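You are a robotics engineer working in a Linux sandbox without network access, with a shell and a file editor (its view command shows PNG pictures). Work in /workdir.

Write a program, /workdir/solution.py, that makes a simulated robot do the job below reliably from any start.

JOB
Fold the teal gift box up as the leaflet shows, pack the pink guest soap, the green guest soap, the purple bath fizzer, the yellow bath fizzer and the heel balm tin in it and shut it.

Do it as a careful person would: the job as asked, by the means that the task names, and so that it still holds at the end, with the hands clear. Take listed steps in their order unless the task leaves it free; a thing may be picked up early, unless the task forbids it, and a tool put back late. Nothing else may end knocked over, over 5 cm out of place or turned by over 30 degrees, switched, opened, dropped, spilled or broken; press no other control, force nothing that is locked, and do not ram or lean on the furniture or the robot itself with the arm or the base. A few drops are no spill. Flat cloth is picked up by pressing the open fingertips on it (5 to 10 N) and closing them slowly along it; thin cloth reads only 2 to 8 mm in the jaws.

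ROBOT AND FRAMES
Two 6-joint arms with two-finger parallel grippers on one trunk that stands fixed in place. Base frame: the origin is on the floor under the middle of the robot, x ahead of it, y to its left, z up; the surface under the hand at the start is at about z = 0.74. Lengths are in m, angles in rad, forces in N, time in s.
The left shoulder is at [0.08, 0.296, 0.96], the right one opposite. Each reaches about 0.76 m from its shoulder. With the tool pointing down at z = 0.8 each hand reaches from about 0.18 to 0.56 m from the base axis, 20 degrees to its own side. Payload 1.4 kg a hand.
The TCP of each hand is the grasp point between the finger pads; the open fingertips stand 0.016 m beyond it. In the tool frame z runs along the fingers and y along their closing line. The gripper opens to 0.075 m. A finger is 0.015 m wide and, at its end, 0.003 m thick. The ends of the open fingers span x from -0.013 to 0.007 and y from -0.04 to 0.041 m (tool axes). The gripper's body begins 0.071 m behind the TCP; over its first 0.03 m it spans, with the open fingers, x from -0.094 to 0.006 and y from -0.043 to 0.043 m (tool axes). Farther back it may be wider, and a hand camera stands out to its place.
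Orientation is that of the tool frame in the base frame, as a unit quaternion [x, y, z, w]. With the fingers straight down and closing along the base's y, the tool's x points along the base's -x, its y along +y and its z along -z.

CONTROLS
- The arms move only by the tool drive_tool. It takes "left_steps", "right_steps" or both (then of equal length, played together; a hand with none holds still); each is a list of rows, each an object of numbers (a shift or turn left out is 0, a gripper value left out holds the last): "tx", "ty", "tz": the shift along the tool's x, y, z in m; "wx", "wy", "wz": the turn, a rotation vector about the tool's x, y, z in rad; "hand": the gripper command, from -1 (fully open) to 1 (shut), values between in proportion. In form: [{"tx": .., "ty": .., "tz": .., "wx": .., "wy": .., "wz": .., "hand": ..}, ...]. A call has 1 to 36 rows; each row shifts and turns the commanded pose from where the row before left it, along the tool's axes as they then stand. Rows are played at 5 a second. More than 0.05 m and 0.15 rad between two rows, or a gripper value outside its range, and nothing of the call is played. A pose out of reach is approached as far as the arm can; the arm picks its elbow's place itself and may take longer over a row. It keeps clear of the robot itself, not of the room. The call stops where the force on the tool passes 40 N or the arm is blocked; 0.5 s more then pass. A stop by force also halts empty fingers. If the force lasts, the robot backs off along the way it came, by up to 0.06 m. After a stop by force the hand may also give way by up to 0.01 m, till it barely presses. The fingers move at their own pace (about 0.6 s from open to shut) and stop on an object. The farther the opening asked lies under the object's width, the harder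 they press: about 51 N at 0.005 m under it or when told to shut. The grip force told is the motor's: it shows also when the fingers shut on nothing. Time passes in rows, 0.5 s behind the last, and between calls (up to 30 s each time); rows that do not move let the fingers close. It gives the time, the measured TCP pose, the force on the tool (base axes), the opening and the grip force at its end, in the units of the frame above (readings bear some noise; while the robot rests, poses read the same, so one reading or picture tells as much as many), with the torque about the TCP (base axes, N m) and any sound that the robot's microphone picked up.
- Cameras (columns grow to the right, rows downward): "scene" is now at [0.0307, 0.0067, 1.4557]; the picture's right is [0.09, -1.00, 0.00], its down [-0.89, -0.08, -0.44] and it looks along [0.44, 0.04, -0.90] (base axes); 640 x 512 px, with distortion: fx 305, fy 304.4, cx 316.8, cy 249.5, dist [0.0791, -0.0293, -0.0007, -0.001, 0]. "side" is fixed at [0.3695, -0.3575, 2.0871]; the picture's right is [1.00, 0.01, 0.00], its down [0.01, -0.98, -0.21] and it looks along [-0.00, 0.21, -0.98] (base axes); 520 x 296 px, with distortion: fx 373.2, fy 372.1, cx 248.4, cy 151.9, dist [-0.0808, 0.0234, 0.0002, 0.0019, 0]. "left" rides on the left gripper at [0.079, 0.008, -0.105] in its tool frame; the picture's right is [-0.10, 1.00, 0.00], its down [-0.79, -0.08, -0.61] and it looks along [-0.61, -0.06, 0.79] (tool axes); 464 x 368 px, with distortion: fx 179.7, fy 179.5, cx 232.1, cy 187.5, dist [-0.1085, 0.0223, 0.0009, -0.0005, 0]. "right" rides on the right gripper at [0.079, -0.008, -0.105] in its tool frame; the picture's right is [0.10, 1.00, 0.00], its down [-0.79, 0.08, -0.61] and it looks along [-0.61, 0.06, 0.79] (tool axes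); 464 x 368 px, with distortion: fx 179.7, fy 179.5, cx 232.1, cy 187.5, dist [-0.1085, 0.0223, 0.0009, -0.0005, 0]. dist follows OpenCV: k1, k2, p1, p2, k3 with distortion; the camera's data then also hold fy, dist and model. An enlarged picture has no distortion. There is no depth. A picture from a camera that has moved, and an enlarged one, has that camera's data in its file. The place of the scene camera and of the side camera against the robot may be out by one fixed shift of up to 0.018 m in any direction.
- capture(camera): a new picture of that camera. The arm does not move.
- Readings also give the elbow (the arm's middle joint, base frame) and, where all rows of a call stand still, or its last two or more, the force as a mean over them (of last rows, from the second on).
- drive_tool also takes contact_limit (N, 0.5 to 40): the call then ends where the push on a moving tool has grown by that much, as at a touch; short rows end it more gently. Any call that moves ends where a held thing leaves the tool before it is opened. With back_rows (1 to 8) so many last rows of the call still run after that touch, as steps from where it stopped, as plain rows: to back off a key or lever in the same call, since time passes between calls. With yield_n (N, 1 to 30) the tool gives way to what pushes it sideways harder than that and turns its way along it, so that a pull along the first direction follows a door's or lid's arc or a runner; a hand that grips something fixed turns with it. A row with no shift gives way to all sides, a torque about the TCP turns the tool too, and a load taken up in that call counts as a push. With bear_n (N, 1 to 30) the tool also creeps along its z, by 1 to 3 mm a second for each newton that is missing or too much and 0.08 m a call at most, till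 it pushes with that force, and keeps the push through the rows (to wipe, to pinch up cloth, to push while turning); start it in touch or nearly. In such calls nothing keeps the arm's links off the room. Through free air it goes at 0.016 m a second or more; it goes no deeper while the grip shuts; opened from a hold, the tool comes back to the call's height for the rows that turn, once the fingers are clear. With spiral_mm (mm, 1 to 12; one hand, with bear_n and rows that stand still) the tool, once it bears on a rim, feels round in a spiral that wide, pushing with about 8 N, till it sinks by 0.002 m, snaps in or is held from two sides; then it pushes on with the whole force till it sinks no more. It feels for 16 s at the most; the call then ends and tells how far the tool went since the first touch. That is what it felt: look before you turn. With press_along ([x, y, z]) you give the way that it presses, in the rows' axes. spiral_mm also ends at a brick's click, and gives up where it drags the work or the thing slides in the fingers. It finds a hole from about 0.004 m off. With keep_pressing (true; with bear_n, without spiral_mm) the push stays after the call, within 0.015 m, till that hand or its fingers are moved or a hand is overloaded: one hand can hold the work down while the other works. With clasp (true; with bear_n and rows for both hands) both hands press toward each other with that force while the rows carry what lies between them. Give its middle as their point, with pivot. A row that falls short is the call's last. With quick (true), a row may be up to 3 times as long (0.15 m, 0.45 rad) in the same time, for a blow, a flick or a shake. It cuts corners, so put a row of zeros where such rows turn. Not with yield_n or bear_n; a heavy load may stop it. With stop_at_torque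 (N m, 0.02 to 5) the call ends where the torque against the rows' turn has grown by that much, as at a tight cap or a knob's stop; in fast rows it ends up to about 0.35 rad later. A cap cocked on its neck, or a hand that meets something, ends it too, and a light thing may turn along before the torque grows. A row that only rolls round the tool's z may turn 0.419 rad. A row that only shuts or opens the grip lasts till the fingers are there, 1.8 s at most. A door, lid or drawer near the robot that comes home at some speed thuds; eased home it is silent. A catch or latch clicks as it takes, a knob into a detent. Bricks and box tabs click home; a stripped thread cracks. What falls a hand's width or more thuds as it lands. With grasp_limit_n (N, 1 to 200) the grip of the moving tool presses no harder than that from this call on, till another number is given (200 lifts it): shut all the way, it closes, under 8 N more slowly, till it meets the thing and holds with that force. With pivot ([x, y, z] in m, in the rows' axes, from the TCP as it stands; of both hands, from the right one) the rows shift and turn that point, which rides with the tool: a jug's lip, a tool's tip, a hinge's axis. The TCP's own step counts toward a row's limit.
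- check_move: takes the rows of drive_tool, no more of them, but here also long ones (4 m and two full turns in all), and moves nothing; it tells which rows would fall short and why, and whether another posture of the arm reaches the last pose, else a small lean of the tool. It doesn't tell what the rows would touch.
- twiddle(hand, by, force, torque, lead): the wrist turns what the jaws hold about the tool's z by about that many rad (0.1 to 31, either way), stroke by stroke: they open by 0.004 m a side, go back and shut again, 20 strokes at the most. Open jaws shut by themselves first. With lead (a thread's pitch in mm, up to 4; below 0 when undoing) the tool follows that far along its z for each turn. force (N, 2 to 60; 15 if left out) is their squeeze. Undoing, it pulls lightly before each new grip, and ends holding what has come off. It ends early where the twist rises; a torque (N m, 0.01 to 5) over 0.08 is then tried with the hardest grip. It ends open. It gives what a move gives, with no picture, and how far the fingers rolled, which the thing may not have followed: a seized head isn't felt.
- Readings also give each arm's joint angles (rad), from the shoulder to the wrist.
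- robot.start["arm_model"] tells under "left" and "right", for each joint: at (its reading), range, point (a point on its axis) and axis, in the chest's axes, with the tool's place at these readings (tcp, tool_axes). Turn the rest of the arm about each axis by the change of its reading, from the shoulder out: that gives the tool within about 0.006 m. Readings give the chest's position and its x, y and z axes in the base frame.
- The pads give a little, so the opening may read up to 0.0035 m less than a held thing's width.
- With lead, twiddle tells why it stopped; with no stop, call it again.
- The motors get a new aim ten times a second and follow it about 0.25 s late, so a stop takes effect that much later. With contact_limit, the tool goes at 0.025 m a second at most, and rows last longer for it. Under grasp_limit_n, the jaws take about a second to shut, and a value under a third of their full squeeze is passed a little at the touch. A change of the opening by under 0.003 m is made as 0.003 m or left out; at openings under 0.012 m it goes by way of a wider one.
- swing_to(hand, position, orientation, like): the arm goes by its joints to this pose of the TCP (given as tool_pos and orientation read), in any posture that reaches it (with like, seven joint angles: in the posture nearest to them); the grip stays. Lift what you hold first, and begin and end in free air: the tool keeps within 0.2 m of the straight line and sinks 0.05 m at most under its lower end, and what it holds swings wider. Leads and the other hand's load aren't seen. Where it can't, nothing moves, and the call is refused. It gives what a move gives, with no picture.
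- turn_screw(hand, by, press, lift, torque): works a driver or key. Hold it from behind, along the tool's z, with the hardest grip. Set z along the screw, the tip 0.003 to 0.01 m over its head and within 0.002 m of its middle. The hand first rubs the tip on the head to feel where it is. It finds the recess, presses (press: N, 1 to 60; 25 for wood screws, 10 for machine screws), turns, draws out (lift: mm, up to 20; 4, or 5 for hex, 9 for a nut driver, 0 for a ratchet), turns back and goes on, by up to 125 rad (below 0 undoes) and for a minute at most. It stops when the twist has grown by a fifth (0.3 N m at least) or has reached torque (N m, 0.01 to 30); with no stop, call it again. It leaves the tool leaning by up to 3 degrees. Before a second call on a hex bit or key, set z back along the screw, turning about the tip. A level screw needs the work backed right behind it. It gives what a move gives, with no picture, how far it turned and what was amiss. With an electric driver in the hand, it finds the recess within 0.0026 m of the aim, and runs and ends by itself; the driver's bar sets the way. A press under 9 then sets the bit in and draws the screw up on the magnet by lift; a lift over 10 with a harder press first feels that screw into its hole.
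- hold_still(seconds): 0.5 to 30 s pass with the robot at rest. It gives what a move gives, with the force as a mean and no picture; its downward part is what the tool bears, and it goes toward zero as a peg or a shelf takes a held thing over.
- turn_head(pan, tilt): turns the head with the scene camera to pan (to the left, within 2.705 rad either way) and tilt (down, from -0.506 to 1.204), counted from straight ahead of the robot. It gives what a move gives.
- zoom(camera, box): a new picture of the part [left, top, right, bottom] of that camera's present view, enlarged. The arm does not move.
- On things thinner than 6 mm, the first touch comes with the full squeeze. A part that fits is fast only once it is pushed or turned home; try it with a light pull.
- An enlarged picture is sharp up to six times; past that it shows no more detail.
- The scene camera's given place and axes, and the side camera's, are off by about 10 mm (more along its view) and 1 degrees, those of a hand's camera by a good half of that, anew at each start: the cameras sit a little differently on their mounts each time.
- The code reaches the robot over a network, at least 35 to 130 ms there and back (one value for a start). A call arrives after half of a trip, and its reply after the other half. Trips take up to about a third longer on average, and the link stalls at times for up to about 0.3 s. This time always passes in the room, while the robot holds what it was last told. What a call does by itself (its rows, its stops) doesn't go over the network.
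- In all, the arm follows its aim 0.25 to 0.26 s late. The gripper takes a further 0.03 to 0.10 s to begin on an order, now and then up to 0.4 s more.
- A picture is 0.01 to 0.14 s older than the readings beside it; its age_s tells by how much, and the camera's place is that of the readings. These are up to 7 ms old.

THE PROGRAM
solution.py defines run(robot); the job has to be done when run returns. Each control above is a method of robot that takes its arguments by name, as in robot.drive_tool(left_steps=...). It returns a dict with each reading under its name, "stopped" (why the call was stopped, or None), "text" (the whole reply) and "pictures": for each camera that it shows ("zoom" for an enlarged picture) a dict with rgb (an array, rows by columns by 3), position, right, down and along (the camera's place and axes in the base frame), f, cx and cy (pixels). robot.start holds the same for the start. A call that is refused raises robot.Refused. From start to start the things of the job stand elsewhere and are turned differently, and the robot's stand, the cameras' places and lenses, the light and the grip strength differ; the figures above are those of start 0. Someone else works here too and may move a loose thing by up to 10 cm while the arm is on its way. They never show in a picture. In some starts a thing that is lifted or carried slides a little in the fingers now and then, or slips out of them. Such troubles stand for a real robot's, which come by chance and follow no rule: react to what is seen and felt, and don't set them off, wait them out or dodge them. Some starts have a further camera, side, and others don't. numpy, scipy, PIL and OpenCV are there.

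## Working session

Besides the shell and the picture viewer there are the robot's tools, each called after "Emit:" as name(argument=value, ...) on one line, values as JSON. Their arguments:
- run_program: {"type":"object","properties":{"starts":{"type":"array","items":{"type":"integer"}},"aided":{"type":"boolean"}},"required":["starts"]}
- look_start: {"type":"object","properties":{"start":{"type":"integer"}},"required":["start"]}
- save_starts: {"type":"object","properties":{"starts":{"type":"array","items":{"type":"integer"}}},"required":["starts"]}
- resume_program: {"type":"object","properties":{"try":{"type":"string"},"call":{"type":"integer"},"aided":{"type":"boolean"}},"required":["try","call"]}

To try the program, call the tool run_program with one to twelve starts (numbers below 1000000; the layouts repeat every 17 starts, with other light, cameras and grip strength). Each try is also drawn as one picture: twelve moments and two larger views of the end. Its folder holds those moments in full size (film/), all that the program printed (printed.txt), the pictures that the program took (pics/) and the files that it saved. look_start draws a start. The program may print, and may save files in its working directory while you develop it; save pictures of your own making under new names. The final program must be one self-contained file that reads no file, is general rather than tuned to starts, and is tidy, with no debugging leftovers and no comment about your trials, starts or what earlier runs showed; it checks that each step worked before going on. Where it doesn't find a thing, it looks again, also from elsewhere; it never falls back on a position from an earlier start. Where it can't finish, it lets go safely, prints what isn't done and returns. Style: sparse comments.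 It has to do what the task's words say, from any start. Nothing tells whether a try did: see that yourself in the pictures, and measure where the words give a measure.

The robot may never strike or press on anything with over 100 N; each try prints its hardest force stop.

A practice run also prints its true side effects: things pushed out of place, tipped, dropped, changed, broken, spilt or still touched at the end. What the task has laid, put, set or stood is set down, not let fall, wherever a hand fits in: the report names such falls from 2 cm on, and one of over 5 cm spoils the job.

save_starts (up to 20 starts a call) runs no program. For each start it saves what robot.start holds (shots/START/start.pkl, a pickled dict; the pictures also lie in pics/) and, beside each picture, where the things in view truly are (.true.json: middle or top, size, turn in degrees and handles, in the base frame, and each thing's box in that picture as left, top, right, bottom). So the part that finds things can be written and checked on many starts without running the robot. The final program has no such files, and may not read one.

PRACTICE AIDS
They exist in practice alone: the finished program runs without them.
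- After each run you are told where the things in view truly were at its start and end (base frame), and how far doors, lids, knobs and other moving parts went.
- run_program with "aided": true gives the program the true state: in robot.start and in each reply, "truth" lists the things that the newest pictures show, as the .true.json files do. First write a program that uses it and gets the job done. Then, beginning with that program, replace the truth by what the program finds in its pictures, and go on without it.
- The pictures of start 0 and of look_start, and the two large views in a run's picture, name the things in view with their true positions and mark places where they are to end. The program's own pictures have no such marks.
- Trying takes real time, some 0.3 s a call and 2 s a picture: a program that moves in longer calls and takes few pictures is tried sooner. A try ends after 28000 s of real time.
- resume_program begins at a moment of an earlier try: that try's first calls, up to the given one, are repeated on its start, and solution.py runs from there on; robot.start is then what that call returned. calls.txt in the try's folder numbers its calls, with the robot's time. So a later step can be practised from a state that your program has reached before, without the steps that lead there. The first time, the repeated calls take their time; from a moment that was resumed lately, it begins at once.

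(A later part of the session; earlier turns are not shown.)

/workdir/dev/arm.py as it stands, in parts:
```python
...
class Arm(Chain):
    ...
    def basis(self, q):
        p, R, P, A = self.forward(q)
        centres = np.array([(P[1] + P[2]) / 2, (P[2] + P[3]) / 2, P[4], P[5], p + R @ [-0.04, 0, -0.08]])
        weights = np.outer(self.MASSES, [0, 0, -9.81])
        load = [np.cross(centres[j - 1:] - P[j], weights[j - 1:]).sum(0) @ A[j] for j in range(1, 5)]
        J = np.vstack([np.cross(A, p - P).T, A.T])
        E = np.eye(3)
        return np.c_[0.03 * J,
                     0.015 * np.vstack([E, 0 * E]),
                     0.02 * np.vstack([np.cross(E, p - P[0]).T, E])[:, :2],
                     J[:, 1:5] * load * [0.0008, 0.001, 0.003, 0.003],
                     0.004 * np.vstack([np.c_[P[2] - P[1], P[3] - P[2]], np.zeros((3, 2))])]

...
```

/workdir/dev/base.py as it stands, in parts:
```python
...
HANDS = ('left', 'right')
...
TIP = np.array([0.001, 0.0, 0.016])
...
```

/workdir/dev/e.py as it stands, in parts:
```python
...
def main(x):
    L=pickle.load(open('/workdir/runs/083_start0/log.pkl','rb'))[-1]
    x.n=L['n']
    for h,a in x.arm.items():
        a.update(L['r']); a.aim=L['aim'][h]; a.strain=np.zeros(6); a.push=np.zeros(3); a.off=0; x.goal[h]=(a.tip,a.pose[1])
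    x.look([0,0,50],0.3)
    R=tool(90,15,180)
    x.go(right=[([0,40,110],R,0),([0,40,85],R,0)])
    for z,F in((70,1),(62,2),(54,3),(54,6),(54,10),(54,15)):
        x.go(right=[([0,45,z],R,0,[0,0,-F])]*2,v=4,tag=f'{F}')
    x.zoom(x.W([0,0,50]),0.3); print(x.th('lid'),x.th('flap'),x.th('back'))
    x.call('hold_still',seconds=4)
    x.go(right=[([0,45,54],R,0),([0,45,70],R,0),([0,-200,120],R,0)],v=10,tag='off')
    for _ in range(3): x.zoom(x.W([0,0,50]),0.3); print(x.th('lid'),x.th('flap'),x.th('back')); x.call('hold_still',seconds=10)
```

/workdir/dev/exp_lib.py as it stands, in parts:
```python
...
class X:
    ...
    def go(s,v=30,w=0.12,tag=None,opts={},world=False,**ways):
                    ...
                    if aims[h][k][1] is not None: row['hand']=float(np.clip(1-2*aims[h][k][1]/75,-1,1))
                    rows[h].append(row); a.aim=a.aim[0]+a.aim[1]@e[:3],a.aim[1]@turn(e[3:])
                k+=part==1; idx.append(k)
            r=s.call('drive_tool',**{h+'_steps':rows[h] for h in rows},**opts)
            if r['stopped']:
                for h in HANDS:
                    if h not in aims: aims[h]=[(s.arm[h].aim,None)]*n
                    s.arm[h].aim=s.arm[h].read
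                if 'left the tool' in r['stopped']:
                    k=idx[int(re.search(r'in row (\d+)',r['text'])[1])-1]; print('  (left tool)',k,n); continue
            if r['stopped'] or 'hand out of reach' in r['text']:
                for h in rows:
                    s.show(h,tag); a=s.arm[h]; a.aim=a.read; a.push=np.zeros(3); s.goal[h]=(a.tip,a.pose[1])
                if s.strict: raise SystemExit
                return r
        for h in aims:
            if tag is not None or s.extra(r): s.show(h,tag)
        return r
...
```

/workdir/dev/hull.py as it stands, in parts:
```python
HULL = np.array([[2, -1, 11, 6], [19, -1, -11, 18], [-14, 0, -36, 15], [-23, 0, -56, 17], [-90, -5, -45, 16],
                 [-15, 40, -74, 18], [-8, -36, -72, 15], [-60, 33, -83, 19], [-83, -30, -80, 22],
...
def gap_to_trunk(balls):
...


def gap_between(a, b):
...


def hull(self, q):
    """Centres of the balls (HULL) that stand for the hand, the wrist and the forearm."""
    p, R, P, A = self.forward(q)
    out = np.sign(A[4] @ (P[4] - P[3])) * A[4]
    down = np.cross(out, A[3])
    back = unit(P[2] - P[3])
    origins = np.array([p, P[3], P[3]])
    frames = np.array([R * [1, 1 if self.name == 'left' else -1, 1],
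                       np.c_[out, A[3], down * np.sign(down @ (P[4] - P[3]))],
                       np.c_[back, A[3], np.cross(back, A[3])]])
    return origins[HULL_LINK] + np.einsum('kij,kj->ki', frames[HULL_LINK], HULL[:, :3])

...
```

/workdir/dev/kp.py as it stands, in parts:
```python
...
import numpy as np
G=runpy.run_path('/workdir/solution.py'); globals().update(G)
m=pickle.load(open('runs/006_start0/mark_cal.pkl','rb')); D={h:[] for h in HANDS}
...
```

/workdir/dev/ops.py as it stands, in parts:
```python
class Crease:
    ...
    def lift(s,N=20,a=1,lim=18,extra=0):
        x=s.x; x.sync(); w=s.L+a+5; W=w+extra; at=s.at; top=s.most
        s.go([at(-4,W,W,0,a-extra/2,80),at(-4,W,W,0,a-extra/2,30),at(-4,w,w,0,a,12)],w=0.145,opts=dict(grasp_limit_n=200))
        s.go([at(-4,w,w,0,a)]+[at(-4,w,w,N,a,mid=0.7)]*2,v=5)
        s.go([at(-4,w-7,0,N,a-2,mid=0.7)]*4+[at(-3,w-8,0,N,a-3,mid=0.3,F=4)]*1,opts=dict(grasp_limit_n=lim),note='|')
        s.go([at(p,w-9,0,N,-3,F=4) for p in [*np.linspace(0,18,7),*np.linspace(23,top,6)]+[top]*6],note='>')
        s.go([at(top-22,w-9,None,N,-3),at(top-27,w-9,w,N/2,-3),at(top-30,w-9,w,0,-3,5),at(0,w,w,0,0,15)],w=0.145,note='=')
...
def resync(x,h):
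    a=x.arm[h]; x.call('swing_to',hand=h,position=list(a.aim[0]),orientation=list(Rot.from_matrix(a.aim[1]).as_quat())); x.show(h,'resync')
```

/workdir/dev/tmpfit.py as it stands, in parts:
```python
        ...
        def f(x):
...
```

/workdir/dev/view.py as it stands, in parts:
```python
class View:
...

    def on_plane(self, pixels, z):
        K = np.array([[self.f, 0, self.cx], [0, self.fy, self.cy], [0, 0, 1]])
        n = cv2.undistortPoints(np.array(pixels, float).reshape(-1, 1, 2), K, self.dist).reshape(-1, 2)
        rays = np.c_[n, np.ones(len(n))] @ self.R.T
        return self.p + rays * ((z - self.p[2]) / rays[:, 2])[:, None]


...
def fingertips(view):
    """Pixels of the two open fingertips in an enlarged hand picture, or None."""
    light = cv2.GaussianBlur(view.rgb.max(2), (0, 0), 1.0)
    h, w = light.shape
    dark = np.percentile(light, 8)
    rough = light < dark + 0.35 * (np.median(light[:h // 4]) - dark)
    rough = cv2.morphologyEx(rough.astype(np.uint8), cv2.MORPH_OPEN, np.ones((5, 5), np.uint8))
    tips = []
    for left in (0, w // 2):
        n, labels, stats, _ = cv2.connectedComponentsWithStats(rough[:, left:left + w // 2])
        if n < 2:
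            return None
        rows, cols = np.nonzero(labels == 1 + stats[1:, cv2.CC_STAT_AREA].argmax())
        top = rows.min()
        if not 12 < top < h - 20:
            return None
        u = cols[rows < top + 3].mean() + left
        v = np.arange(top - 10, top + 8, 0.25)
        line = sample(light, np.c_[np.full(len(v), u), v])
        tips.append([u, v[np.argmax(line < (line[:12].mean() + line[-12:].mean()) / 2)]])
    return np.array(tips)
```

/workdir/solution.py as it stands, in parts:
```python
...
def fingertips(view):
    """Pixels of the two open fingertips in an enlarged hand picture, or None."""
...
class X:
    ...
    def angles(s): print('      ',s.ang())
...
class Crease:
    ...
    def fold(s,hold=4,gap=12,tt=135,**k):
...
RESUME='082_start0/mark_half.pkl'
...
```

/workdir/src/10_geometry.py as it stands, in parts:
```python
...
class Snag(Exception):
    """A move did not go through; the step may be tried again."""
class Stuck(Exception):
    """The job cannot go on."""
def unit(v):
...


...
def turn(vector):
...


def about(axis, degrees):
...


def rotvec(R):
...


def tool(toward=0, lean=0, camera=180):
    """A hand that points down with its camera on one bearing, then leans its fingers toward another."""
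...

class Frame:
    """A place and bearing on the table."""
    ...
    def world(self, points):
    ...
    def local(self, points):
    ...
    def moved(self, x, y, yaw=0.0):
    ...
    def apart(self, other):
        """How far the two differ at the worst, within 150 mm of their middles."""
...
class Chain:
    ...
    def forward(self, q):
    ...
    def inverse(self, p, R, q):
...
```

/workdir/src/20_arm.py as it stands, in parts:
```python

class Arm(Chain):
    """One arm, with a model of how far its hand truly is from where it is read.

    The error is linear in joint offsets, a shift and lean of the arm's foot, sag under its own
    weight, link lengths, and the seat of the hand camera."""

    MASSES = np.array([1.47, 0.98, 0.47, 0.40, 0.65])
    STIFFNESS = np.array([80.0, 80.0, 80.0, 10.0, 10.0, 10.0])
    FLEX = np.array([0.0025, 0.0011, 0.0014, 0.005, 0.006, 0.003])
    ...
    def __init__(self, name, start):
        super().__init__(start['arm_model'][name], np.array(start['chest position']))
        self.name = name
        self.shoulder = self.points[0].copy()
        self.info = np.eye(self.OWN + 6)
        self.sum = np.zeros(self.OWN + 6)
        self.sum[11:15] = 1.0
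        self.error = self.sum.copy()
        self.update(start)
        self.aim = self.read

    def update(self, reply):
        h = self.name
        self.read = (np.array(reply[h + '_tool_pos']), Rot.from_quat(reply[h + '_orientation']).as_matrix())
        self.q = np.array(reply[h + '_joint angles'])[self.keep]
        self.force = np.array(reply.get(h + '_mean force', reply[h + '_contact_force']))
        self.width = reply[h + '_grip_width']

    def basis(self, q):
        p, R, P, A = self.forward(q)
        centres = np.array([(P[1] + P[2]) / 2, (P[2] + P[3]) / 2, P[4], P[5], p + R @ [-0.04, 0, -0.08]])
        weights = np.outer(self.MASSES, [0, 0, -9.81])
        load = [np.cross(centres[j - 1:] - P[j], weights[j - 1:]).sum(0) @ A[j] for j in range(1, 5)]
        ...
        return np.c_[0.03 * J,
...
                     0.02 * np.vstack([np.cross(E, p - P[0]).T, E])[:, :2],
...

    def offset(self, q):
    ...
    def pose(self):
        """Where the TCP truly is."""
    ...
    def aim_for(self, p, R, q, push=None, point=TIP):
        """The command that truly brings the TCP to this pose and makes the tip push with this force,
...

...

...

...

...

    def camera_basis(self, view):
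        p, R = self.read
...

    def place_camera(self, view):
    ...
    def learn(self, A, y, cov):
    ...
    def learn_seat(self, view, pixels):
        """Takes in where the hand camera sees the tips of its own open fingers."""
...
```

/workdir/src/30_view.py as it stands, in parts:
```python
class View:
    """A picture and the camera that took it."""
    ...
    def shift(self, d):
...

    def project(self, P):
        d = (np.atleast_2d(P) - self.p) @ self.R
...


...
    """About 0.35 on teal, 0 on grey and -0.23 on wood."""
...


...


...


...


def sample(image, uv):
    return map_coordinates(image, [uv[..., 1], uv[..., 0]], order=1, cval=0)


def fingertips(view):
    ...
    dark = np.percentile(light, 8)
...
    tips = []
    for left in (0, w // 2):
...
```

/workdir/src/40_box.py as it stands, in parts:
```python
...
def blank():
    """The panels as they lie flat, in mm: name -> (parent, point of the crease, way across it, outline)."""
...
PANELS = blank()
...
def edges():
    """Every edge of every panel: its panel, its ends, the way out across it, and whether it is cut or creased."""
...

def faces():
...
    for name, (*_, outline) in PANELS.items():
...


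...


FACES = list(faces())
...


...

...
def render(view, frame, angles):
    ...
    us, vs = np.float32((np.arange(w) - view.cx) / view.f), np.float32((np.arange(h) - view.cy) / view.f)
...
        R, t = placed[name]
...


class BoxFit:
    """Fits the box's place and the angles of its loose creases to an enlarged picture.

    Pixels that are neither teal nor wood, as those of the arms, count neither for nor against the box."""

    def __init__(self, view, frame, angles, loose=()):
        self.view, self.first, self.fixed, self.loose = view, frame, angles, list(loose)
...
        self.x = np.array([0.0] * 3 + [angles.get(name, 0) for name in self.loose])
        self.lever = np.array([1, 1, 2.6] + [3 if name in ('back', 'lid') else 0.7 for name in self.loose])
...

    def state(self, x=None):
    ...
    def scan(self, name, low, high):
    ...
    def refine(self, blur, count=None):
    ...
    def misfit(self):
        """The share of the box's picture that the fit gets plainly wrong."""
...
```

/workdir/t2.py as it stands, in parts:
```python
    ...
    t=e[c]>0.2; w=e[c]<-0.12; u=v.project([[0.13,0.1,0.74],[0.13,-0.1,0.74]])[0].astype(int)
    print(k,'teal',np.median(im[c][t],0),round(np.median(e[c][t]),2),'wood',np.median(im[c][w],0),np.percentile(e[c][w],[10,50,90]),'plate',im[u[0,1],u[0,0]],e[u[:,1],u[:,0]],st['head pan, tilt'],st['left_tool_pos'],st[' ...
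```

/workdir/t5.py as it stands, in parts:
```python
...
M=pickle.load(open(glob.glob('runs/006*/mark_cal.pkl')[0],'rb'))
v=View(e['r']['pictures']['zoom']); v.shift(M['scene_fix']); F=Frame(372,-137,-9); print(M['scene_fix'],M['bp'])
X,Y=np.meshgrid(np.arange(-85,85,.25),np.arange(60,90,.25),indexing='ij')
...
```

```bash
cd /workdir && python - <<'E'
v=open('src/30_view.py').read()
a=v.index("    def blueness"); b=v.index("    def project")
v=v[:a]+v[b:]
a=v.index("    def on_plane"); b=v.index("def sample")
v=v[:a].rstrip()+'''


def blueness(rgb):
    """About 0.35 on teal, 0 on grey and -0.23 on wood."""
    return (rgb[..., 2] - rgb[..., 0]) / (rgb[..., 2] + rgb[..., 0] + 10)


def is_teal(rgb):
    return (blueness(rgb) > 0.16) & (rgb[..., 1] > 1.2 * rgb[..., 0])


def is_wood(rgb):
    red, green, blue = np.moveaxis(rgb, -1, 0)
    return (abs(blueness(rgb) + 0.26) < 0.16) & (abs(green - blue - 0.68 * (red - blue)) < 0.42 * (red - blue))


def opened(mask, size):
    return cv2.morphologyEx(np.uint8(mask), cv2.MORPH_OPEN, np.ones((size, size), np.uint8))


'''+v[b:]
v=v.replace('''    rough = light < dark + 0.35 * (np.median(light[:h // 4]) - dark)
    rough = cv2.morphologyEx(rough.astype(np.uint8), cv2.MORPH_OPEN, np.ones((5, 5), np.uint8))
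''','''    rough = opened(light < dark + 0.35 * (np.median(light[:h // 4]) - dark), 5)
''')
open('src/30_view.py','w').write(v)

s=open('src/40_box.py').read()
s=s.replace('''FACES = [(name, np.array([(x, y, 1.5 * s) for x, y in panel[3]]), s * EZ, True)
         for name, panel in PANELS.items() for s in (1, -1)]
FACES += [(name, np.array([a, b, b, a]) + np.outer([-1.5, -1.5, 1.5, 1.5], EZ), out, not cut)
          for name, a, b, out, cut in edges()]
''','''def faces():
    """Every face of the card: its panel, corners and normal, whether it is teal, and who wins a tie in depth."""
    for name, (*_, outline) in PANELS.items():
        for s in (1, -1):
            yield name, np.array([(x, y, 1.5 * s) for x, y in outline]), s * EZ, True, 1
    for name, a, b, out, cut in edges():
        yield name, np.array([a, b, b, a]) + np.outer([-1.5, -1.5, 1.5, 1.5], EZ), out, not cut, 0.998
    for s in (1, -1):
        slot = [(s * x, y, 1.5) for x, y in ((33.3, 73.4), (67.4, 73.4), (67.4, 77.6), (33.3, 77.6))]
        yield 'base', np.array(slot), EZ, False, 1.001


def flat_rim():
    """Points along the outer edge of the flat blank's upper face, and the way out at each."""
    rings = [np.float32(panel[3]) for panel in PANELS.values()]
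    for _, a, b, out, _ in edges():
        length = np.linalg.norm(b - a)
        for s in np.arange(3, length - 2.9, 4):
            p = a + (b - a) * s / length
            if all(cv2.pointPolygonTest(ring, tuple((p + 4 * out)[:2]), False) < 0 for ring in rings):
                yield p + 3 * EZ, out


FACES = list(faces())
RIM, RIM_OUT = map(np.array, zip(*flat_rim()))


def fit_camera(view, frame):
    """Shifts the view till it sees the flat blank's edge where that lies; gives the shift's covariance, or None."""
    points, outside = frame.world(RIM), frame.world(RIM + RIM_OUT)
    onward = frame.world(RIM + 0.1 * np.cross(RIM_OUT, EZ))
    contrast, hue, first = view.rgb[..., 2] - view.rgb[..., 0], blueness(view.rgb), view.moved

    def find_edge(reach):
        uv, seen = view.project(points)
        across = (view.project(onward)[0] - uv)[:, ::-1] * (1, -1)
        across *= (np.sign(((view.project(outside)[0] - uv) * across).sum(1))
                   / (np.linalg.norm(across, axis=1) + 1e-12))[:, None]
        s = np.arange(-reach - 3, reach + 3.01, 0.5)
        lines = uv[:, None] + s[:, None] * across[:, None]
        level, tint = sample(contrast, lines), sample(hue, lines)
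        step = level[:, 4:-8] - level[:, 8:-4]
        clean = step * ((tint[:, :-12] > 0.12) & (tint[:, 12:] < -0.08))
        i, k = np.arange(len(uv)), np.clip(clean.argmax(1), 1, step.shape[1] - 2)
        a, b, c = step[i, k - 1], step[i, k], step[i, k + 1]
        peak = s[k + 6] + 0.5 * np.clip(0.5 * (a - c) / np.minimum(a - 2 * b + c, -1e-6), -1, 1)
        keep = seen & (clean[i, k] > 15)
        return points[keep], (uv + peak[:, None] * across)[keep], across[keep]

    def misses(shift, found, pixels, across, slack):
        view.shift(shift)
        return np.r_[((view.project(found)[0] - pixels) * across).sum(1), (shift - first) * np.repeat([50, 10], 3) * slack]

    for dx, dy in ((0, 0), (1, 0), (-1, 0), (0, 1), (0, -1), (1, 1), (1, -1), (-1, 1), (-1, -1)):
        view.shift(first + np.r_[0.03 * dx, 0.03 * dy, np.zeros(4)])
        for reach in (40, 25, 18, 12, 8, 5, 3, 3):
            fit = least_squares(misses, view.moved, args=(*find_edge(reach), reach / 6), loss='cauchy',
                                f_scale=max(0.4, reach / 6), x_scale=0.01)
            view.shift(fit.x)
        if np.sum(abs(fit.fun[:-6]) < 1) > max(40, 0.8 * len(find_edge(15)[0])):
            return 0.5 * np.linalg.inv(fit.jac.T @ fit.jac)
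    view.shift(first)
    return None
''')
s=s.replace("for name, corners, normal, printed in FACES:","for name, corners, normal, printed, rank in FACES:").replace("* (1 if printed else 0.998))","* rank)")
s=s.replace('''        hue = view.blueness()
        self.teal = np.clip((hue + 0.13) / 0.22, 0, 1)
        grey = cv2.morphologyEx(np.uint8((hue > -0.1) & (hue < 0.16)), cv2.MORPH_OPEN, np.ones((4, 4), np.uint8))
        self.known = 1 - np.float32(cv2.dilate(grey, np.ones((7, 7), np.uint8)))
''','''        self.teal = np.clip((blueness(view.rgb) + 0.13) / 0.22, 0, 1)
        foreign = opened(~is_teal(view.rgb) & ~is_wood(view.rgb), 5)
        self.known = 1 - np.float32(cv2.dilate(foreign, np.ones((7, 7), np.uint8)))
''').replace("Grey pixels, as those of the arms, count","Pixels that are neither teal nor wood, as those of the arms, count")
open('src/40_box.py','w').write(s)
a=open('src/20_arm.py').read().replace("0.015 * np.vstack([E, 0 * E]),","np.vstack([E * [0.03, 0.03, 0.015], 0 * E]),")
open('src/20_arm.py','w').write(a)
E
cat > src/50_things.py <<'E'


TRAY = np.array([250.0, 170.0])


class Treat(NamedTuple):
    name: str
    width: float
    length: float
    hue: float
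    place: tuple


TREATS = (Treat('heel balm tin', 42, 42, None, (48, -28)),
          Treat('purple bath fizzer', 40, 40, 268, (0, -28)),
          Treat('yellow bath fizzer', 40, 40, 52, (-48, -28)),
          Treat('green guest soap', 36, 54, 85, (36, 27)),
          Treat('pink guest soap', 36, 54, 348, (-36, 27)))


class TopView:
    """A picture laid out on a level plane over the table: rows go along x, columns along y."""

    def __init__(self, view, pitch, height=0, low=(100, -750), high=(800, 550)):
        self.pitch, self.low = pitch, np.array(low, float)
        x, y = np.meshgrid(*(np.arange(a, b, pitch) for a, b in zip(low, high)), indexing='ij')
        self.points = np.dstack([x, y])
        uv, seen = view.project(ROOM.world(np.c_[x.ravel(), y.ravel(), np.full(x.size, height)]))
        uv[~seen] = -9
        self.rgb = cv2.remap(view.rgb, np.float32(uv).reshape(*x.shape, 2), None, cv2.INTER_LINEAR)

    def stencil(self, outlines, yaw, radius):
        n = int(radius / self.pitch)
        mask = np.zeros((2 * n + 1, 2 * n + 1), np.float32)
        for outline in outlines:
            cells = np.asarray(outline) @ about(EZ, yaw)[:2, :2].T / self.pitch + n
            cv2.fillPoly(mask, [np.rint(cells[:, ::-1] * 16).astype(np.int32)], 1, shift=4)
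        return mask

    def best_place(self, evidence, stencil, yaws, allowed=True):
        """The frame at which the stencil covers most of the evidence, and how much that is."""
        found = []
        for yaw in yaws:
            score = cv2.filter2D(np.float32(evidence), -1, stencil(yaw), borderType=cv2.BORDER_CONSTANT) * allowed
            found.append((Frame(*self.points.reshape(-1, 2)[score.argmax()], yaw), score.max()))
        return max(found, key=lambda f: f[1])


def oblong(size):
    return np.array([(1, 1), (1, -1), (-1, -1), (-1, 1)]) * size / 2


def find_blank(view):
    top = TopView(view, 4)
    outlines = [panel[3] for panel in PANELS.values()]
    frame, score = top.best_place(1.0 * is_teal(top.rgb) - is_wood(top.rgb),
                                  lambda yaw: top.stencil(outlines, yaw, 350), range(-60, 61, 3))
    return frame if score > 0.6 * top.stencil(outlines, 0, 350).sum() else None
E
cat > src/60_rig.py <<'E'


class At(NamedTuple):
    """A waypoint: the point between the fingertips, the hand's turn, the opening (None keeps it), the force to
    push with, and how far along the closing line that force acts."""
    point: np.ndarray
    turn: np.ndarray
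    jaws: float = None
    push: np.ndarray = (0, 0, 0)
    finger: float = 0

    def shifted(self, by):
        return self._replace(point=np.add(self.point, by))

    def backed(self, distance):
        return self.shifted(-distance * self.turn[:, 2])


PARKED = {'left': At((300, 350, 200), tool(), 30), 'right': At((300, -580, 190), tool(camera=135), 30)}


class Rig:
    """The robot: both arms, driven through waypoints, and its cameras."""

    def __init__(self, robot):
        self.robot, self.reply = robot, robot.start
        self.arms = {hand: Arm(hand, robot.start) for hand in HANDS}
        self.goals = {hand: At(arm.tip, arm.pose[1], 1000 * arm.width) for hand, arm in self.arms.items()}
        self.adrift = set()
        self.clicks = 0
        self.scene, self.scene_shift, self.balance = None, np.zeros(6), np.ones(3)

    def call(self, control, **arguments):
        reply = getattr(self.robot, control)(**arguments)
        self.clicks += str(reply.get('heard')).count('click')
        if 'left_tool_pos' in reply:
            self.reply = reply
            for arm in self.arms.values():
                arm.update(reply)
        return reply

    def wait(self, seconds):
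        self.call('hold_still', seconds=seconds)

    def opening(self, hand):
        return 1000 * self.arms[hand].width

    def overview(self):
        self.scene = View(self.call('capture', camera='scene')['pictures']['scene'], self.balance)
        self.scene.shift(self.scene_shift)
        return self.scene

    def zoom(self, points, margin):
        """An enlarged scene picture of these points and so many mm round them."""
        self.scene.shift(self.scene_shift)
        uv = self.scene.project(np.vstack([points + np.r_[corner, 0] for corner in oblong(margin / 500)]))[0]
        size = np.array(self.scene.rgb.shape[1::-1])
        half = min((np.ptp(uv, axis=0) / size).max(), 1) * size / 2
        middle = np.clip((uv.min(0) + uv.max(0)) / 2, half, size - half)
        reply = self.call('zoom', camera='scene', box=[int(v) for v in np.r_[middle - half, middle + half]])
        view = View(reply['pictures']['zoom'], self.balance)
        view.shift(self.scene_shift)
        return view

    def hand_view(self, hand):
        view = View(self.call('capture', camera=hand)['pictures'][hand])
        self.arms[hand].place_camera(view)
        return view

    def plan(self, hand, frame, way, pace, swing, ease):
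        """The commanded pose and opening for each row."""
        arm, rows, q = self.arms[hand], [], self.arms[hand].q
        for at in way:
            old = self.goals[hand]
            new = self.goals[hand] = At(frame.world(at.point), frame.R @ at.turn,
                                        old.jaws if at.jaws is None else at.jaws, frame.R @ at.push, at.finger)
            spin = rotvec(old.turn.T @ new.turn)
            n = max(1, int(np.ceil(max(1000 * np.linalg.norm(new.point - old.point) / pace, np.linalg.norm(spin) / swing,
                                       np.linalg.norm(new.push - old.push) / 3) - 1e-6)))
            for t in np.arange(1, n + 1) / n:
                point, _, jaws, push, finger = (np.add(a, t * np.subtract(b, a)) for a, b in zip(old, new))
                R = old.turn @ turn(t * spin)
                aim, q, _ = arm.aim_for(point - R @ TIP, R, q, push, TIP + finger / 1000 * EY)
                rows.append((aim, jaws if ease and at.jaws is not None else at.jaws))
        return rows

    def go(self, frame, pace=30, swing=0.145, grip=None, ease=False, **ways):
        """Takes one hand or both through their waypoints, at pace mm and swing rad a row at most. The jaws get
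        their new opening at once, or bit by bit with ease, and press with grip newtons at most."""
        plans = {hand: self.plan(hand, frame, way, pace, swing, ease) for hand, way in ways.items()}
        options = {} if grip is None else {'grasp_limit_n': grip}
        n, k, slips = max(map(len, plans.values())), 0, 0
        while k < n:
            rows, reached = {hand + '_steps': [] for hand in plans}, []
            while k < n and len(reached) < 36:
                targets = {hand: plan[min(k, len(plan) - 1)] for hand, plan in plans.items()}
                steps = {hand: self.arms[hand].step_to(aim) for hand, (aim, _) in targets.items()}
                excess = max(1, *(np.linalg.norm(step.reshape(2, 3).T / (0.048, 0.148), axis=0).max()
                                  for step in steps.values()))
                for hand, (_, jaws) in targets.items():
                    rows[hand + '_steps'].append(self.arms[hand].row(steps[hand] / excess, jaws))
                k += int(excess == 1)
                reached.append(k)
            reply = self.call('drive_tool', **rows, **options)
            trouble = reply['stopped'] or ('hand out of reach' in reply['text'] and 'a pose is out of reach')
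            if trouble:
                # A stop resets the command of both hands to about where they are.
                for hand, arm in self.arms.items():
                    plans.setdefault(hand, [(arm.aim, None)])
                    arm.aim = arm.read
                self.adrift = set(HANDS)
                row, slips = re.search(r'in row (\d+)', reply['text']), slips + 1
                if 'left the tool' not in trouble or not row or slips > 12:
                    for hand, arm in self.arms.items():
                        self.goals[hand] = At(arm.tip, arm.pose[1], self.goals[hand].jaws)
                    raise Snag(trouble)
                k = min(reached[min(int(row[1]), len(reached)) - 1], n - 1)

    def settle(self, hand):
        """Brings a hand in free air onto its goal, against the friction in its joints."""
        arm = self.arms[hand]
        aim = arm.aim
        if hand in self.adrift:
            try:
                self.call('swing_to', hand=hand, position=aim[0].tolist(),
                          orientation=Rot.from_matrix(aim[1]).as_quat().tolist(),
                          like=list(self.reply[hand + '_joint angles']))
                self.adrift.discard(hand)
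            except self.robot.Refused:
                pass
        q = arm.inverse(*aim, arm.q)[0]
        for _ in range(2):
            if np.linalg.norm(arm.tip - self.goals[hand].point) < 0.0015:
                return
            lag = np.clip(q - arm.inverse(*arm.read, arm.q)[0], -0.025, 0.025)
            poses = [arm.forward(q + lag)[:2]] * 4 + [aim]
            self.call('drive_tool', **{hand + '_steps': [arm.row(arm.step_to(pose)) for pose in poses]})

    def servo(self, frame, hand, way, most=14, extra=(0, 0, 0), **options):
        """Like go, but what the hand falls short at one waypoint is made up for by pushing harder at the next."""
        arm = self.arms[hand]
        for at in way:
            push = np.add(at.push, extra)
            push = push * min(1, most / max(np.linalg.norm(push), 1e-9))
            self.go(frame, **{hand: [at._replace(push=push)]}, **options)
            (p, R), goal, finger = arm.pose, self.goals[hand], at.finger / 1000 * EY
            short = goal.point + goal.turn @ finger - p - R @ (TIP + finger)
            extra = push - at.push + 0.8 * frame.R.T @ np.linalg.solve(arm.compliance(TIP + finger), short)
        return extra

    def travel(self, frame, hand, at, height=90):
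        """Up to a height that clears the work, across with the wrist turning through its middle, and down."""
        old = self.goals[hand]
        start, R = frame.local(old.point), frame.R.T @ old.turn
        above = [point + max(height - point[2], 0) * EZ for point in (start, np.array(at.point, float))]
        way = [At(above[0], R), At(above[1], at.turn, at.jaws), at]
        if np.linalg.norm(rotvec(R.T @ at.turn)) > 2:
            way.insert(1, At((above[0] + above[1]) / 2, frame.R.T @ tool(0, 10), at.jaws))
        self.go(frame, grip=200, **{hand: way})

    def park(self, *hands, height=120):
        for hand in hands:
            if np.linalg.norm(self.goals[hand].point - ROOM.world(PARKED[hand].point)) > 0.03:
                self.travel(ROOM, hand, PARKED[hand], height)

    def let_go(self, *hands):
        """Stops pushing, opens the jaws a little and draws the fingers straight back."""
        for hand in hands:
            arm = self.arms[hand]
            here = At(ROOM.local(arm.tip), arm.pose[1], min(self.opening(hand) + 16, 75))
            if here.point[2] < 180:
                try:
                    self.go(ROOM, pace=12, grip=200, **{hand: [here] * 4 + [here.backed(50).shifted(15 * EZ)]})
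                except Snag:
                    pass
E
python - <<'E'
a=open('/workdir/src/20_arm.py').read()
i=a.index("HULL = np.array"); j=a.index("class Arm")
hullc=a[i:j]; a=a[:i]+a[j:]
i=a.index("    def hull("); j=a.index("    def camera_basis")
hullm=a[i:j]
a=a[:i]+'''    def reaches(self, frame, at):
        R = frame.R @ at.turn
        p = frame.world(at.point) - R @ TIP - self.offset(self.q)[0]
        return self.inverse(p + 0.02 * unit((p - self.shoulder) * (1, 1, 0)), R, self.at)[1] < 0.001

    def compliance(self, point):
        p, R, P, A = self.forward(self.q)
        J = np.cross(A, p + R @ point - P).T
        return J * (1 / self.STIFFNESS + self.FLEX) @ J.T

    def step_to(self, pose):
        p, R = self.aim
        return np.r_[R.T @ (pose[0] - p), rotvec(R.T @ pose[1])]

    def row(self, step, jaws=None):
        """The row of drive_tool for this step, which from now on counts as made."""
        p, R = self.aim
        self.aim = p + R @ step[:3], R @ turn(step[3:])
        row = dict(zip(('tx', 'ty', 'tz', 'wx', 'wy', 'wz'), map(float, step)))
        return row if jaws is None else {**row, 'hand': float(np.clip(1 - jaws / 37.5, -1, 1))}

'''+a[j:]
open('/workdir/src/20_arm.py','w').write(a)
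import textwrap
open('/workdir/dev/hull.py','w').write(hullc+textwrap.dedent(hullm)+"Arm.hull=hull\n")
E
cat > t6.py <<'E'
import pickle,sys,time,glob,json
exec(''.join(open(f).read() for f in sorted(glob.glob('src/[1-6]*.py'))))
np.set_printoptions(precision=1,suppress=True,linewidth=200); rng=np.random.default_rng(1)
for k in range(17):
    st=pickle.load(open(f'shots/{k}/start.pkl','rb'))
    b=[t for f in glob.glob(f'shots/{k}/pics/*.true.json') for t in json.load(open(f))['things'] if t['name']=='teal gift box'][0]
    F=Frame(b['centre'][0]*1000,b['centre'][1]*1000,b['yaw']%360-180); G=find_blank(View(st['pictures']['scene']))
    print(k,G and (G.at-F.at,G.yaw-F.yaw),end=' ')
    for j in range(3):
        v=View(st['pictures']['right']); v.shift(np.r_[rng.normal(0,.022,2),0,0,0,0]); t=time.time(); c=fit_camera(v,F)
        print(None if c is None else np.r_[v.moved[:3]*1000,np.degrees(v.moved[3:])][:6 if j==0 else 1],f'{time.time()-t:.1f}',end=' ')
    print()
E
OMP_NUM_THREADS=1 python t6.py
```

```text
0 (array([-4., 15.,  0.]), 0.0) [ 9.3 -4.2 -2.9 -0.9  3.2 -0.7] 0.1 [9.3] 0.1 [9.3] 0.1 
1 (array([13.,  2.,  0.]), -1.0) [ 6.  -8.7 12.4 -1.3  4.4  2.6] 0.1 [6.1] 0.1 [6.] 0.1 
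2 (array([20., 16.,  0.]), -1.0) [ 7.8 -7.3  4.  -2.3  2.1  1.4] 0.0 [7.8] 0.0 [7.8] 0.0 
3 (array([ 25., -24.,   0.]), 0.0) [-1.1 -3.4  0.3  1.4 -0.8  2.4] 0.1 [-1.] 0.1 [-1.] 0.0 
4 (array([ -9., -17.,   0.]), 1.0) [ 0.2 -9.6  2.7 -1.5  0.8  3.3] 0.1 [0.2] 0.1 [0.2] 0.0 
5 (array([ -9., -27.,   0.]), 0.0) [ 12.    0.3 -10.8   0.   -1.6  -0.6] 0.1 [12.] 0.1 [12.] 0.0 
6 None [-13.9  16.3   1.    3.8  -1.2  -5.8] 0.1 [-13.9] 0.0 [-13.9] 0.1 
7 None [-10.8  16.7  -0.1   0.7  -2.8  -0.1] 0.1 [-10.8] 0.0 [-10.8] 0.0 
8 (array([0., 3., 0.]), 2.0) [10.4  6.8 -3.   2.7  0.8 -3.2] 0.1 [10.4] 0.1 [10.4] 0.1 
9 None [-10.8   8.4   0.5   0.4  -1.8   1.5] 0.1 [-10.8] 0.0 [-10.8] 0.1 
10 (array([-14., -12.,   0.]), 1.0) [-7.5  2.2  5.8 -1.5 -2.   2.7] 0.0 [-7.6] 0.0 [-7.5] 0.0 
11 (array([-13.,  -8.,   0.]), -2.0) [ 13.   -0.9 -15.8  -3.5   0.7  -0.4] 0.1 [13.] 0.1 [13.] 0.0 
12 (array([ 29., -18.,   0.]), 1.0) [ 1.9 -0.3 -9.1  2.  -2.1 -0.5] 0.0 [1.9] 0.0 [1.9] 0.1 
13 (array([ 7., -8.,  0.]), 2.0) [ 2.6 -3.1 -9.8  0.8  0.7  0.4] 0.1 [2.7] 0.1 [2.6] 0.1 
14 (array([ 5., 20.,  0.]), 1.0) [-3.8 -5.4 -2.2 -0.4 -1.7  2.7] 0.0 [-3.8] 0.1 [-3.8] 0.1 
15 (array([-10.,  -8.,   0.]), 1.0) [ 5.8 -5.6 12.8 -2.7  1.4  2.6] 0.1 [5.8] 0.1 [5.8] 0.0 
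16 (array([37.,  4.,  0.]), 3.0) [-4.6 -2.6  2.3 -2.4  0.5  1.9] 0.0 [-4.6] 0.1 [-4.6] 0.1 
```

```bash
cd /workdir && cat > src/70_bench.py <<'E'


SIGHTS = {'right': [((370, -250, 130), tool(0, 0, 200)), ((310, -370, 70), tool(0, 25, 250)),
                    ((440, -370, 70), tool(0, 0, 110)), ((420, -180, 70), tool(90, 20, 200)),
                    ((310, -170, 60), tool(0, 30, 270)), ((460, -200, 60), tool(0, 0, 270)),
                    ((380, -70, 70), tool(90, 30, 270)), ((400, -170, 70), tool(180, 10, 150))],
          'left': [((385, -50, 120), tool(-45, 10, 135)), ((310, -50, 70), tool(0, 25, 90)),
                   ((440, -60, 70), tool(-90, 30, 180)), ((370, -140, 70), tool(-60, 35, 200)),
                   ((345, -115, 70), tool(-50, 30, 60)), ((395, 20, 70), tool(0, 0, 150))]}


class Bench:
    """What is known of the table, and the looking that keeps it up to date."""

    def __init__(self, rig):
        self.rig = rig
        self.box, self.angles, self.loose = None, dict.fromkeys(PANELS, 0.0), set()

    def find_box(self):
        """Finds the flat blank and, by its known shape, corrects the scene camera's place and colours."""
        rig = self.rig
        rig.park(*HANDS)
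        for pan, tilt in ((-0.2, 1.05), (-0.5, 0.95), (0.2, 0.95)):
            rig.call('turn_head', pan=pan, tilt=tilt)
            self.box = find_blank(rig.overview())
            if self.box:
                view = rig.zoom(self.corners(), 50)
                teal = np.median(view.rgb[is_teal(view.rgb)], axis=0)
                rig.balance = rig.balance * np.array([0.47, 1, 1]) * teal[1] / teal
                if self.fit(view) and fit_camera(view, self.box) is not None:
                    rig.scene_shift = view.moved
                    return
        raise Stuck('the flat teal box is not in sight')

    def calibrate(self, hand):
        """Learns where the hand truly is from what its camera sees of the flat blank."""
        rig, arm = self.rig, self.rig.arms[hand]
        for _ in range(3):
            box, sightings = self.box, 0
            arm.forget()
            for i, (point, R) in enumerate(SIGHTS[hand]):
                rig.travel(ROOM, hand, At(point, R, 0 if i else 75), 60)
                if i == 0:
                    view = View(rig.call('zoom', camera=hand, box=[140, 115, 324, 235])['pictures']['zoom'])
                    tips = fingertips(view)
                    if tips is not None:
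                        arm.learn_seat(view, tips)
                view = rig.hand_view(hand)
                spread = fit_camera(view, box)
                if spread is not None:
                    arm.learn(arm.camera_basis(view), view.moved, spread + np.diag(np.repeat([0.0007, 0.003], 3)) ** 2)
                    sightings += 1
            rig.park(hand)
            self.look()
            if sightings >= 4 and self.box.apart(box) < 3:
                return
        raise Stuck(f'the {hand} hand cannot get its bearings on the box')

    def corners(self):
        placed = fold(self.angles)
        return self.box.world(np.vstack([corners @ placed[name][0].T + placed[name][1] for name, corners, *_ in FACES]))

    def fit(self, view, ranges=()):
        fit = BoxFit(view, self.box, self.angles, sorted(self.loose))
        fit.refine(16, 3)
        fit.refine(8, 3)
        for blur in (4, 2):
            for span in ranges:
                fit.scan(*span)
            fit.refine(blur)
        if fit.misfit() > 0.02 or max(fit.doubt['x'], fit.doubt['y']) > 0.8 or any(fit.doubt[r[0]] > 3 for r in ranges):
            return False
        self.box, self.angles = fit.state()
        return True

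    def look(self, *ranges, holding=None):
        """Finds the box anew, searching each crease named in ranges between two angles. Where that fails, the
        hands that hold nothing get out of the way for a wider look."""
        self.loose |= {name for name, *_ in ranges}
        if self.fit(self.rig.zoom(self.corners(), 35), ranges):
            return
        self.rig.park(*(hand for hand in HANDS if hand != holding), height=self.clearance())
        around = tuple((name, self.angles[name] - 45, self.angles[name] + 45) for name in PANELS if name in self.loose)
        for margin, spans in ((60, ranges), (150, ranges + around)):
            if self.fit(self.rig.zoom(self.corners(), margin), spans):
                return
        raise Stuck('the box cannot be made out')

    def clearance(self):
        return self.box.local(self.corners())[:, 2].max() + 40
E
cat > src/90_run.py <<'E'


class Job(Bench):
    def get_ready(self):
        self.find_box()
        for hand in HANDS:
            self.calibrate(hand)

    def steps(self):
        return [('find the box', self.get_ready)]
E
python - <<'E'
a=open('/workdir/src/20_arm.py').read()
a=a.replace('''        self.info = np.eye(self.OWN + 6)
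        self.sum = np.zeros(self.OWN + 6)
        self.sum[11:15] = 1.0
        self.error = self.sum.copy()
        self.update(start)
        self.aim = self.read
''','''        self.forget()
        self.update(start)
        self.aim = self.read

    def forget(self):
        self.info = np.eye(self.OWN + 6)
        self.sum = np.zeros(self.OWN + 6)
        self.sum[11:15] = 1.0
        self.error = self.sum.copy()
''')
open('/workdir/src/20_arm.py','w').write(a)
E
cat > dev/shim.py <<'E'


import pickle, io, sys, time, traceback
np.set_printoptions(suppress=True,linewidth=200,precision=1)
TN={'front wall':'front','right side':'near side','left side':'far side','right front ear':'near front ear','left front ear':'far front ear','right back ear':'near back ear','left back ear':'far back ear','wall top':'top','inner wall':'inner','back wall':'back','lid':'lid','lid flap':'flap','right lid wing':'near wing','left lid wing':'far wing'}
sh=lambda n:''.join(w[0] for w in n.split()) if ' ' in n else n
D=dict(n=0,truth={},told={},tie=None); LOG=[]; JOB=[]; TR=[]
I=lambda v:','.join(f'{e:.0f}' for e in np.array(v)+0.0)
def tr(*a):
    TR.append(' '.join(map(str,a)))
def tbox():
    b=D['truth'].get('')
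    return b and Frame(b['centre'][0]*1000,b['centre'][1]*1000,b['yaw']%360-180)
def where():
    f=sys._getframe(1); out=[]
    while f:
        if isinstance(f.f_locals.get('self'),Bench) and not f.f_code.co_name.startswith(('_','<')): out.append(f.f_code.co_name)
        f=f.f_back
    return out[0] if out else ''
def wrap(cls,name):
    def deco(f):
        old=getattr(cls,name); setattr(cls,name,lambda s,*a,**k:f(old,s,*a,**k))
    return deco
@wrap(Rig,'call')
def _(old,s,control,**kw):
    r=old(s,control,**kw); D['n']+=1
    T={t['name'].replace('teal gift box','').strip():t for t in r.get('truth') or []}; D['truth'].update(T); D['fresh']=set(T)
    j=JOB[0]
    LOG.append(dict(n=D['n'],name=control,kw=kw,r={k:v for k,v in r.items() if k!='pictures' or control in('zoom','capture')},fix=s.scene_shift,bal=s.balance,box=j.box and (*j.box.at[:2],j.box.yaw),ang=dict(j.angles),loose=set(j.loose),pose={h:a.pose for h,a in s.arms.items()},err={h:a.error for h,a in s.arms.items()}))
    new={sh(TN[k]):t['now'] for k,t in sorted(T.items()) if k in TN and abs(t['now']-D['told'].get(sh(TN[k]),0))>1.5}; D['told'].update(new)
    txt=' '.join(f'{k}={v:.0f}' for k,v in new.items())
    if '' in T:
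        b=tbox(); t=f"[{I([*b.at[:2],b.yaw])} t{T['']['tilt']}]"
        if t!=D.get('tb'): D['tb']=t; txt=t+' '+txt
    ex=' | '.join(l for l in r['text'].split('\n') if not l.startswith(('t:','left_','right_','chest','head pan','left joints allow','right joints allow')))[:170] if control in('drive_tool','hold_still') else ''
    F=j.box or ROOM
    hs=' '.join(f"{h[0]} {I(F.local(a.tip))} e={I(F.R.T@(a.tip-s.goals[h].point)*1000)} F={I(F.R.T@a.force)} w={a.width*1000:.1f}/{s.reply[h+'_grasp_force']:.0f}" for h,a in s.arms.items() if h+'_steps' in kw or kw.get('hand')==h)
    tr(f"#{D['n']} {where()} {'' if control=='drive_tool' else control}",hs,txt,ex)
    return r
@wrap(Rig,'plan')
def _(old,s,hand,frame,way,*a):
    rows=old(s,hand,frame,way,*a)
    if CHECK: CHECK(s,hand,rows)
    return rows
CHECK=None
@wrap(BoxFit,'misfit')
def _(old,s):
    m=old(s); G,A=s.state(); T={TN[k]:t['now'] for k,t in D['truth'].items() if k in TN}; b=tbox(); e=''
    if b and '' in D['fresh']:
        if D['tie'] is None: D['tie']=(G.at,b.at,b.yaw-G.yaw)
        g0,b0,dy=D['tie']; e='err'+str(np.r_[(about(EZ,dy)@(G.at-g0)+b0-b.at)[:2],G.yaw+dy-b.yaw])
    tr(f"   fit {I([*G.at[:2],G.yaw])} moved{s.x[:3]} {e} mis={m:.3f} d={max(s.doubt['x'],s.doubt['y']):.1f}",' '.join(f"{sh(k)}{A[k]:.0f}"+(f"/{T[k]:.0f}" if k in T and abs(T[k]-A[k])>2.5 else '')+('?' if s.doubt[k]>3 else '') for k in s.loose))
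    return m
@wrap(Arm,'learn')
def _(old,s,A,y,cov):
    k=np.repeat([1000,57.3],3) if len(y)==6 else 1; pre=y-A@s.error; old(s,A,y,cov); tr('   learn',pre*k,(y-A@s.error)*k)
class P(pickle.Pickler):
    def persistent_id(s,o):
        if isinstance(o,type) and globals().get(o.__name__) is o and o.__module__==Rig.__module__: return o.__name__
        if o is JOB[0].rig.robot: return 'ROBOT'
class U(pickle.Unpickler):
    def persistent_load(s,n): return globals()[n]
def mark(name):
    j=JOB[0]; j.rig.wait(0.5); P(open(f'mark_{D["n"]}.pkl','wb')).dump((j,D,name)); tr('MARK',name,D['n'],'t',j.rig.reply['t'])
    print(f"[{name}@{D['n']} t{j.rig.reply['t']:.0f}]",end=' ')
def run(robot):
    global ROBOT
    ROBOT=robot; first=0
    if RESUME:
        j,d,first=U(open(f'/workdir/runs/{RESUME}.pkl','rb')).load(); D.update(d)
    else: j=Job(Rig(robot))
    JOB.append(j)
    try:
        if MAIN: MAIN(j)
        else:
            for k,(name,step) in list(enumerate(j.steps()))[first:LAST]:
                step(); mark(k+1)
    except (Snag,Stuck) as e:
        print('GAVE UP',D['n'],repr(e)); tr(traceback.format_exc()[-900:])
    except Exception: print(traceback.format_exc()[-1500:])
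    finally:
        pickle.dump(LOG,open('log.pkl','wb')); open('trace.txt','w').write('\n'.join(TR)+'\n')
E
cat > build.sh <<'E'
#!/bin/bash
# build.sh final | build.sh [RESUME|-] [LAST] [mainfile]
cd /workdir
if [ "$1" = final ]; then cat src/*.py > solution.py; else
R=None; [ -n "$1" ] && [ "$1" != - ] && R="'$1'"
(cat src/*.py dev/shim.py; echo "RESUME=$R; LAST=${2:-None}; MAIN=None"; [ -n "$3" ] && cat $3) > solution.py; fi
python -m py_compile solution.py
E
chmod +x build.sh; cat > dev/m1.py <<'E'
def MAIN(j):
    j.get_ready(); j.rig.overview(); j.rig.zoom(ROOM.world([[280,-50,0],[620,320,0],[280,320,0],[620,-50,0]]),30); mark(1)
E
cat > dry.py <<'E'
"""dry.py START : runs solution.py on a fake robot, reporting reach and guard problems"""
import runpy,pickle,numpy as np,sys,os
os.chdir('/tmp')
G=runpy.run_path('/workdir/solution.py')['run'].__globals__
exec(open('/workdir/dev/hull.py').read(),G)
globals().update({k:v for k,v in G.items() if not k.startswith('__')})
class Fake:
    Refused=KeyError
    def __init__(s,k=0): s.start=pickle.load(open(f'/workdir/shots/{k}/start.pkl','rb'))
def call(s,control,**kw):
    D['n']+=1; D['rows']=D.get('rows',0)+max([len(v)+3 for k,v in kw.items() if k.endswith('_steps')]+[5*kw.get('seconds',0)])
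    for a in s.arms.values(): a.read=a.aim; a.width=0.003; a.q=a.inverse(*a.aim,a.q)[0]
    return dict(text='',stopped=None,t=0)
Rig.call=call; Rig.settle=lambda s,h:None
Rig.servo=lambda s,f,h,way,most=0,extra=0,**k:s.go(f,**{h:way},**k) or np.zeros(3)
BAD={}
old=Arm.aim_for
def aim_for(s,*a):
    r=old(s,*a); k=(where(),s.name[0],'miss'); BAD[k]=max(BAD.get(k,0),r[2]*1000); return r
Arm.aim_for=aim_for
def check(s,h,rows):
    a=s.arms[h]; o=s.arms['left' if h=='right' else 'right']; q=a.q; oh=o.hull(o.inverse(*o.aim,o.q)[0])
    for aim,_ in rows:
        q,m=a.inverse(*aim,q); hl=a.hull(q)
        for n,v in(('miss',m*1000),('trunk',8-1000*gap_to_trunk(hl)),('arms',8-1000*gap_between(hl,oh))):
            k=(where(),h[0],n); BAD[k]=max(BAD.get(k,0),v)
G['CHECK']=check
def fresh(box=None):
    j=Job(Rig(Fake())); JOB[:]=[j]; j.box=box; j.rig.park(*HANDS); BAD.clear(); return j
def report(): return ' '.join(f'{k[0]}.{k[1]}.{k[2]}={v:.0f}' for k,v in BAD.items() if v>1)
E
./build.sh - None dev/m1.py; python - <<'E'
from dry import *
j=fresh()
for h in HANDS:
    for p,R in SIGHTS[h]: j.rig.travel(ROOM,h,At(p,R,0),60); print(h,p,report()); BAD.clear()
    j.rig.park(h); print(report())
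print(D['rows']/5)
E
```

```text
left (385, -50, 120) 
left (310, -50, 70) 
left (440, -60, 70) 
left (370, -140, 70) 
left (345, -115, 70) 
left (395, 20, 70) 

right (370, -250, 130) 
right (310, -370, 70) 
right (440, -370, 70) 
right (420, -180, 70) 
right (310, -170, 60) 
right (460, -200, 60) 
right (380, -70, 70) 
right (400, -170, 70) 

59.8
```

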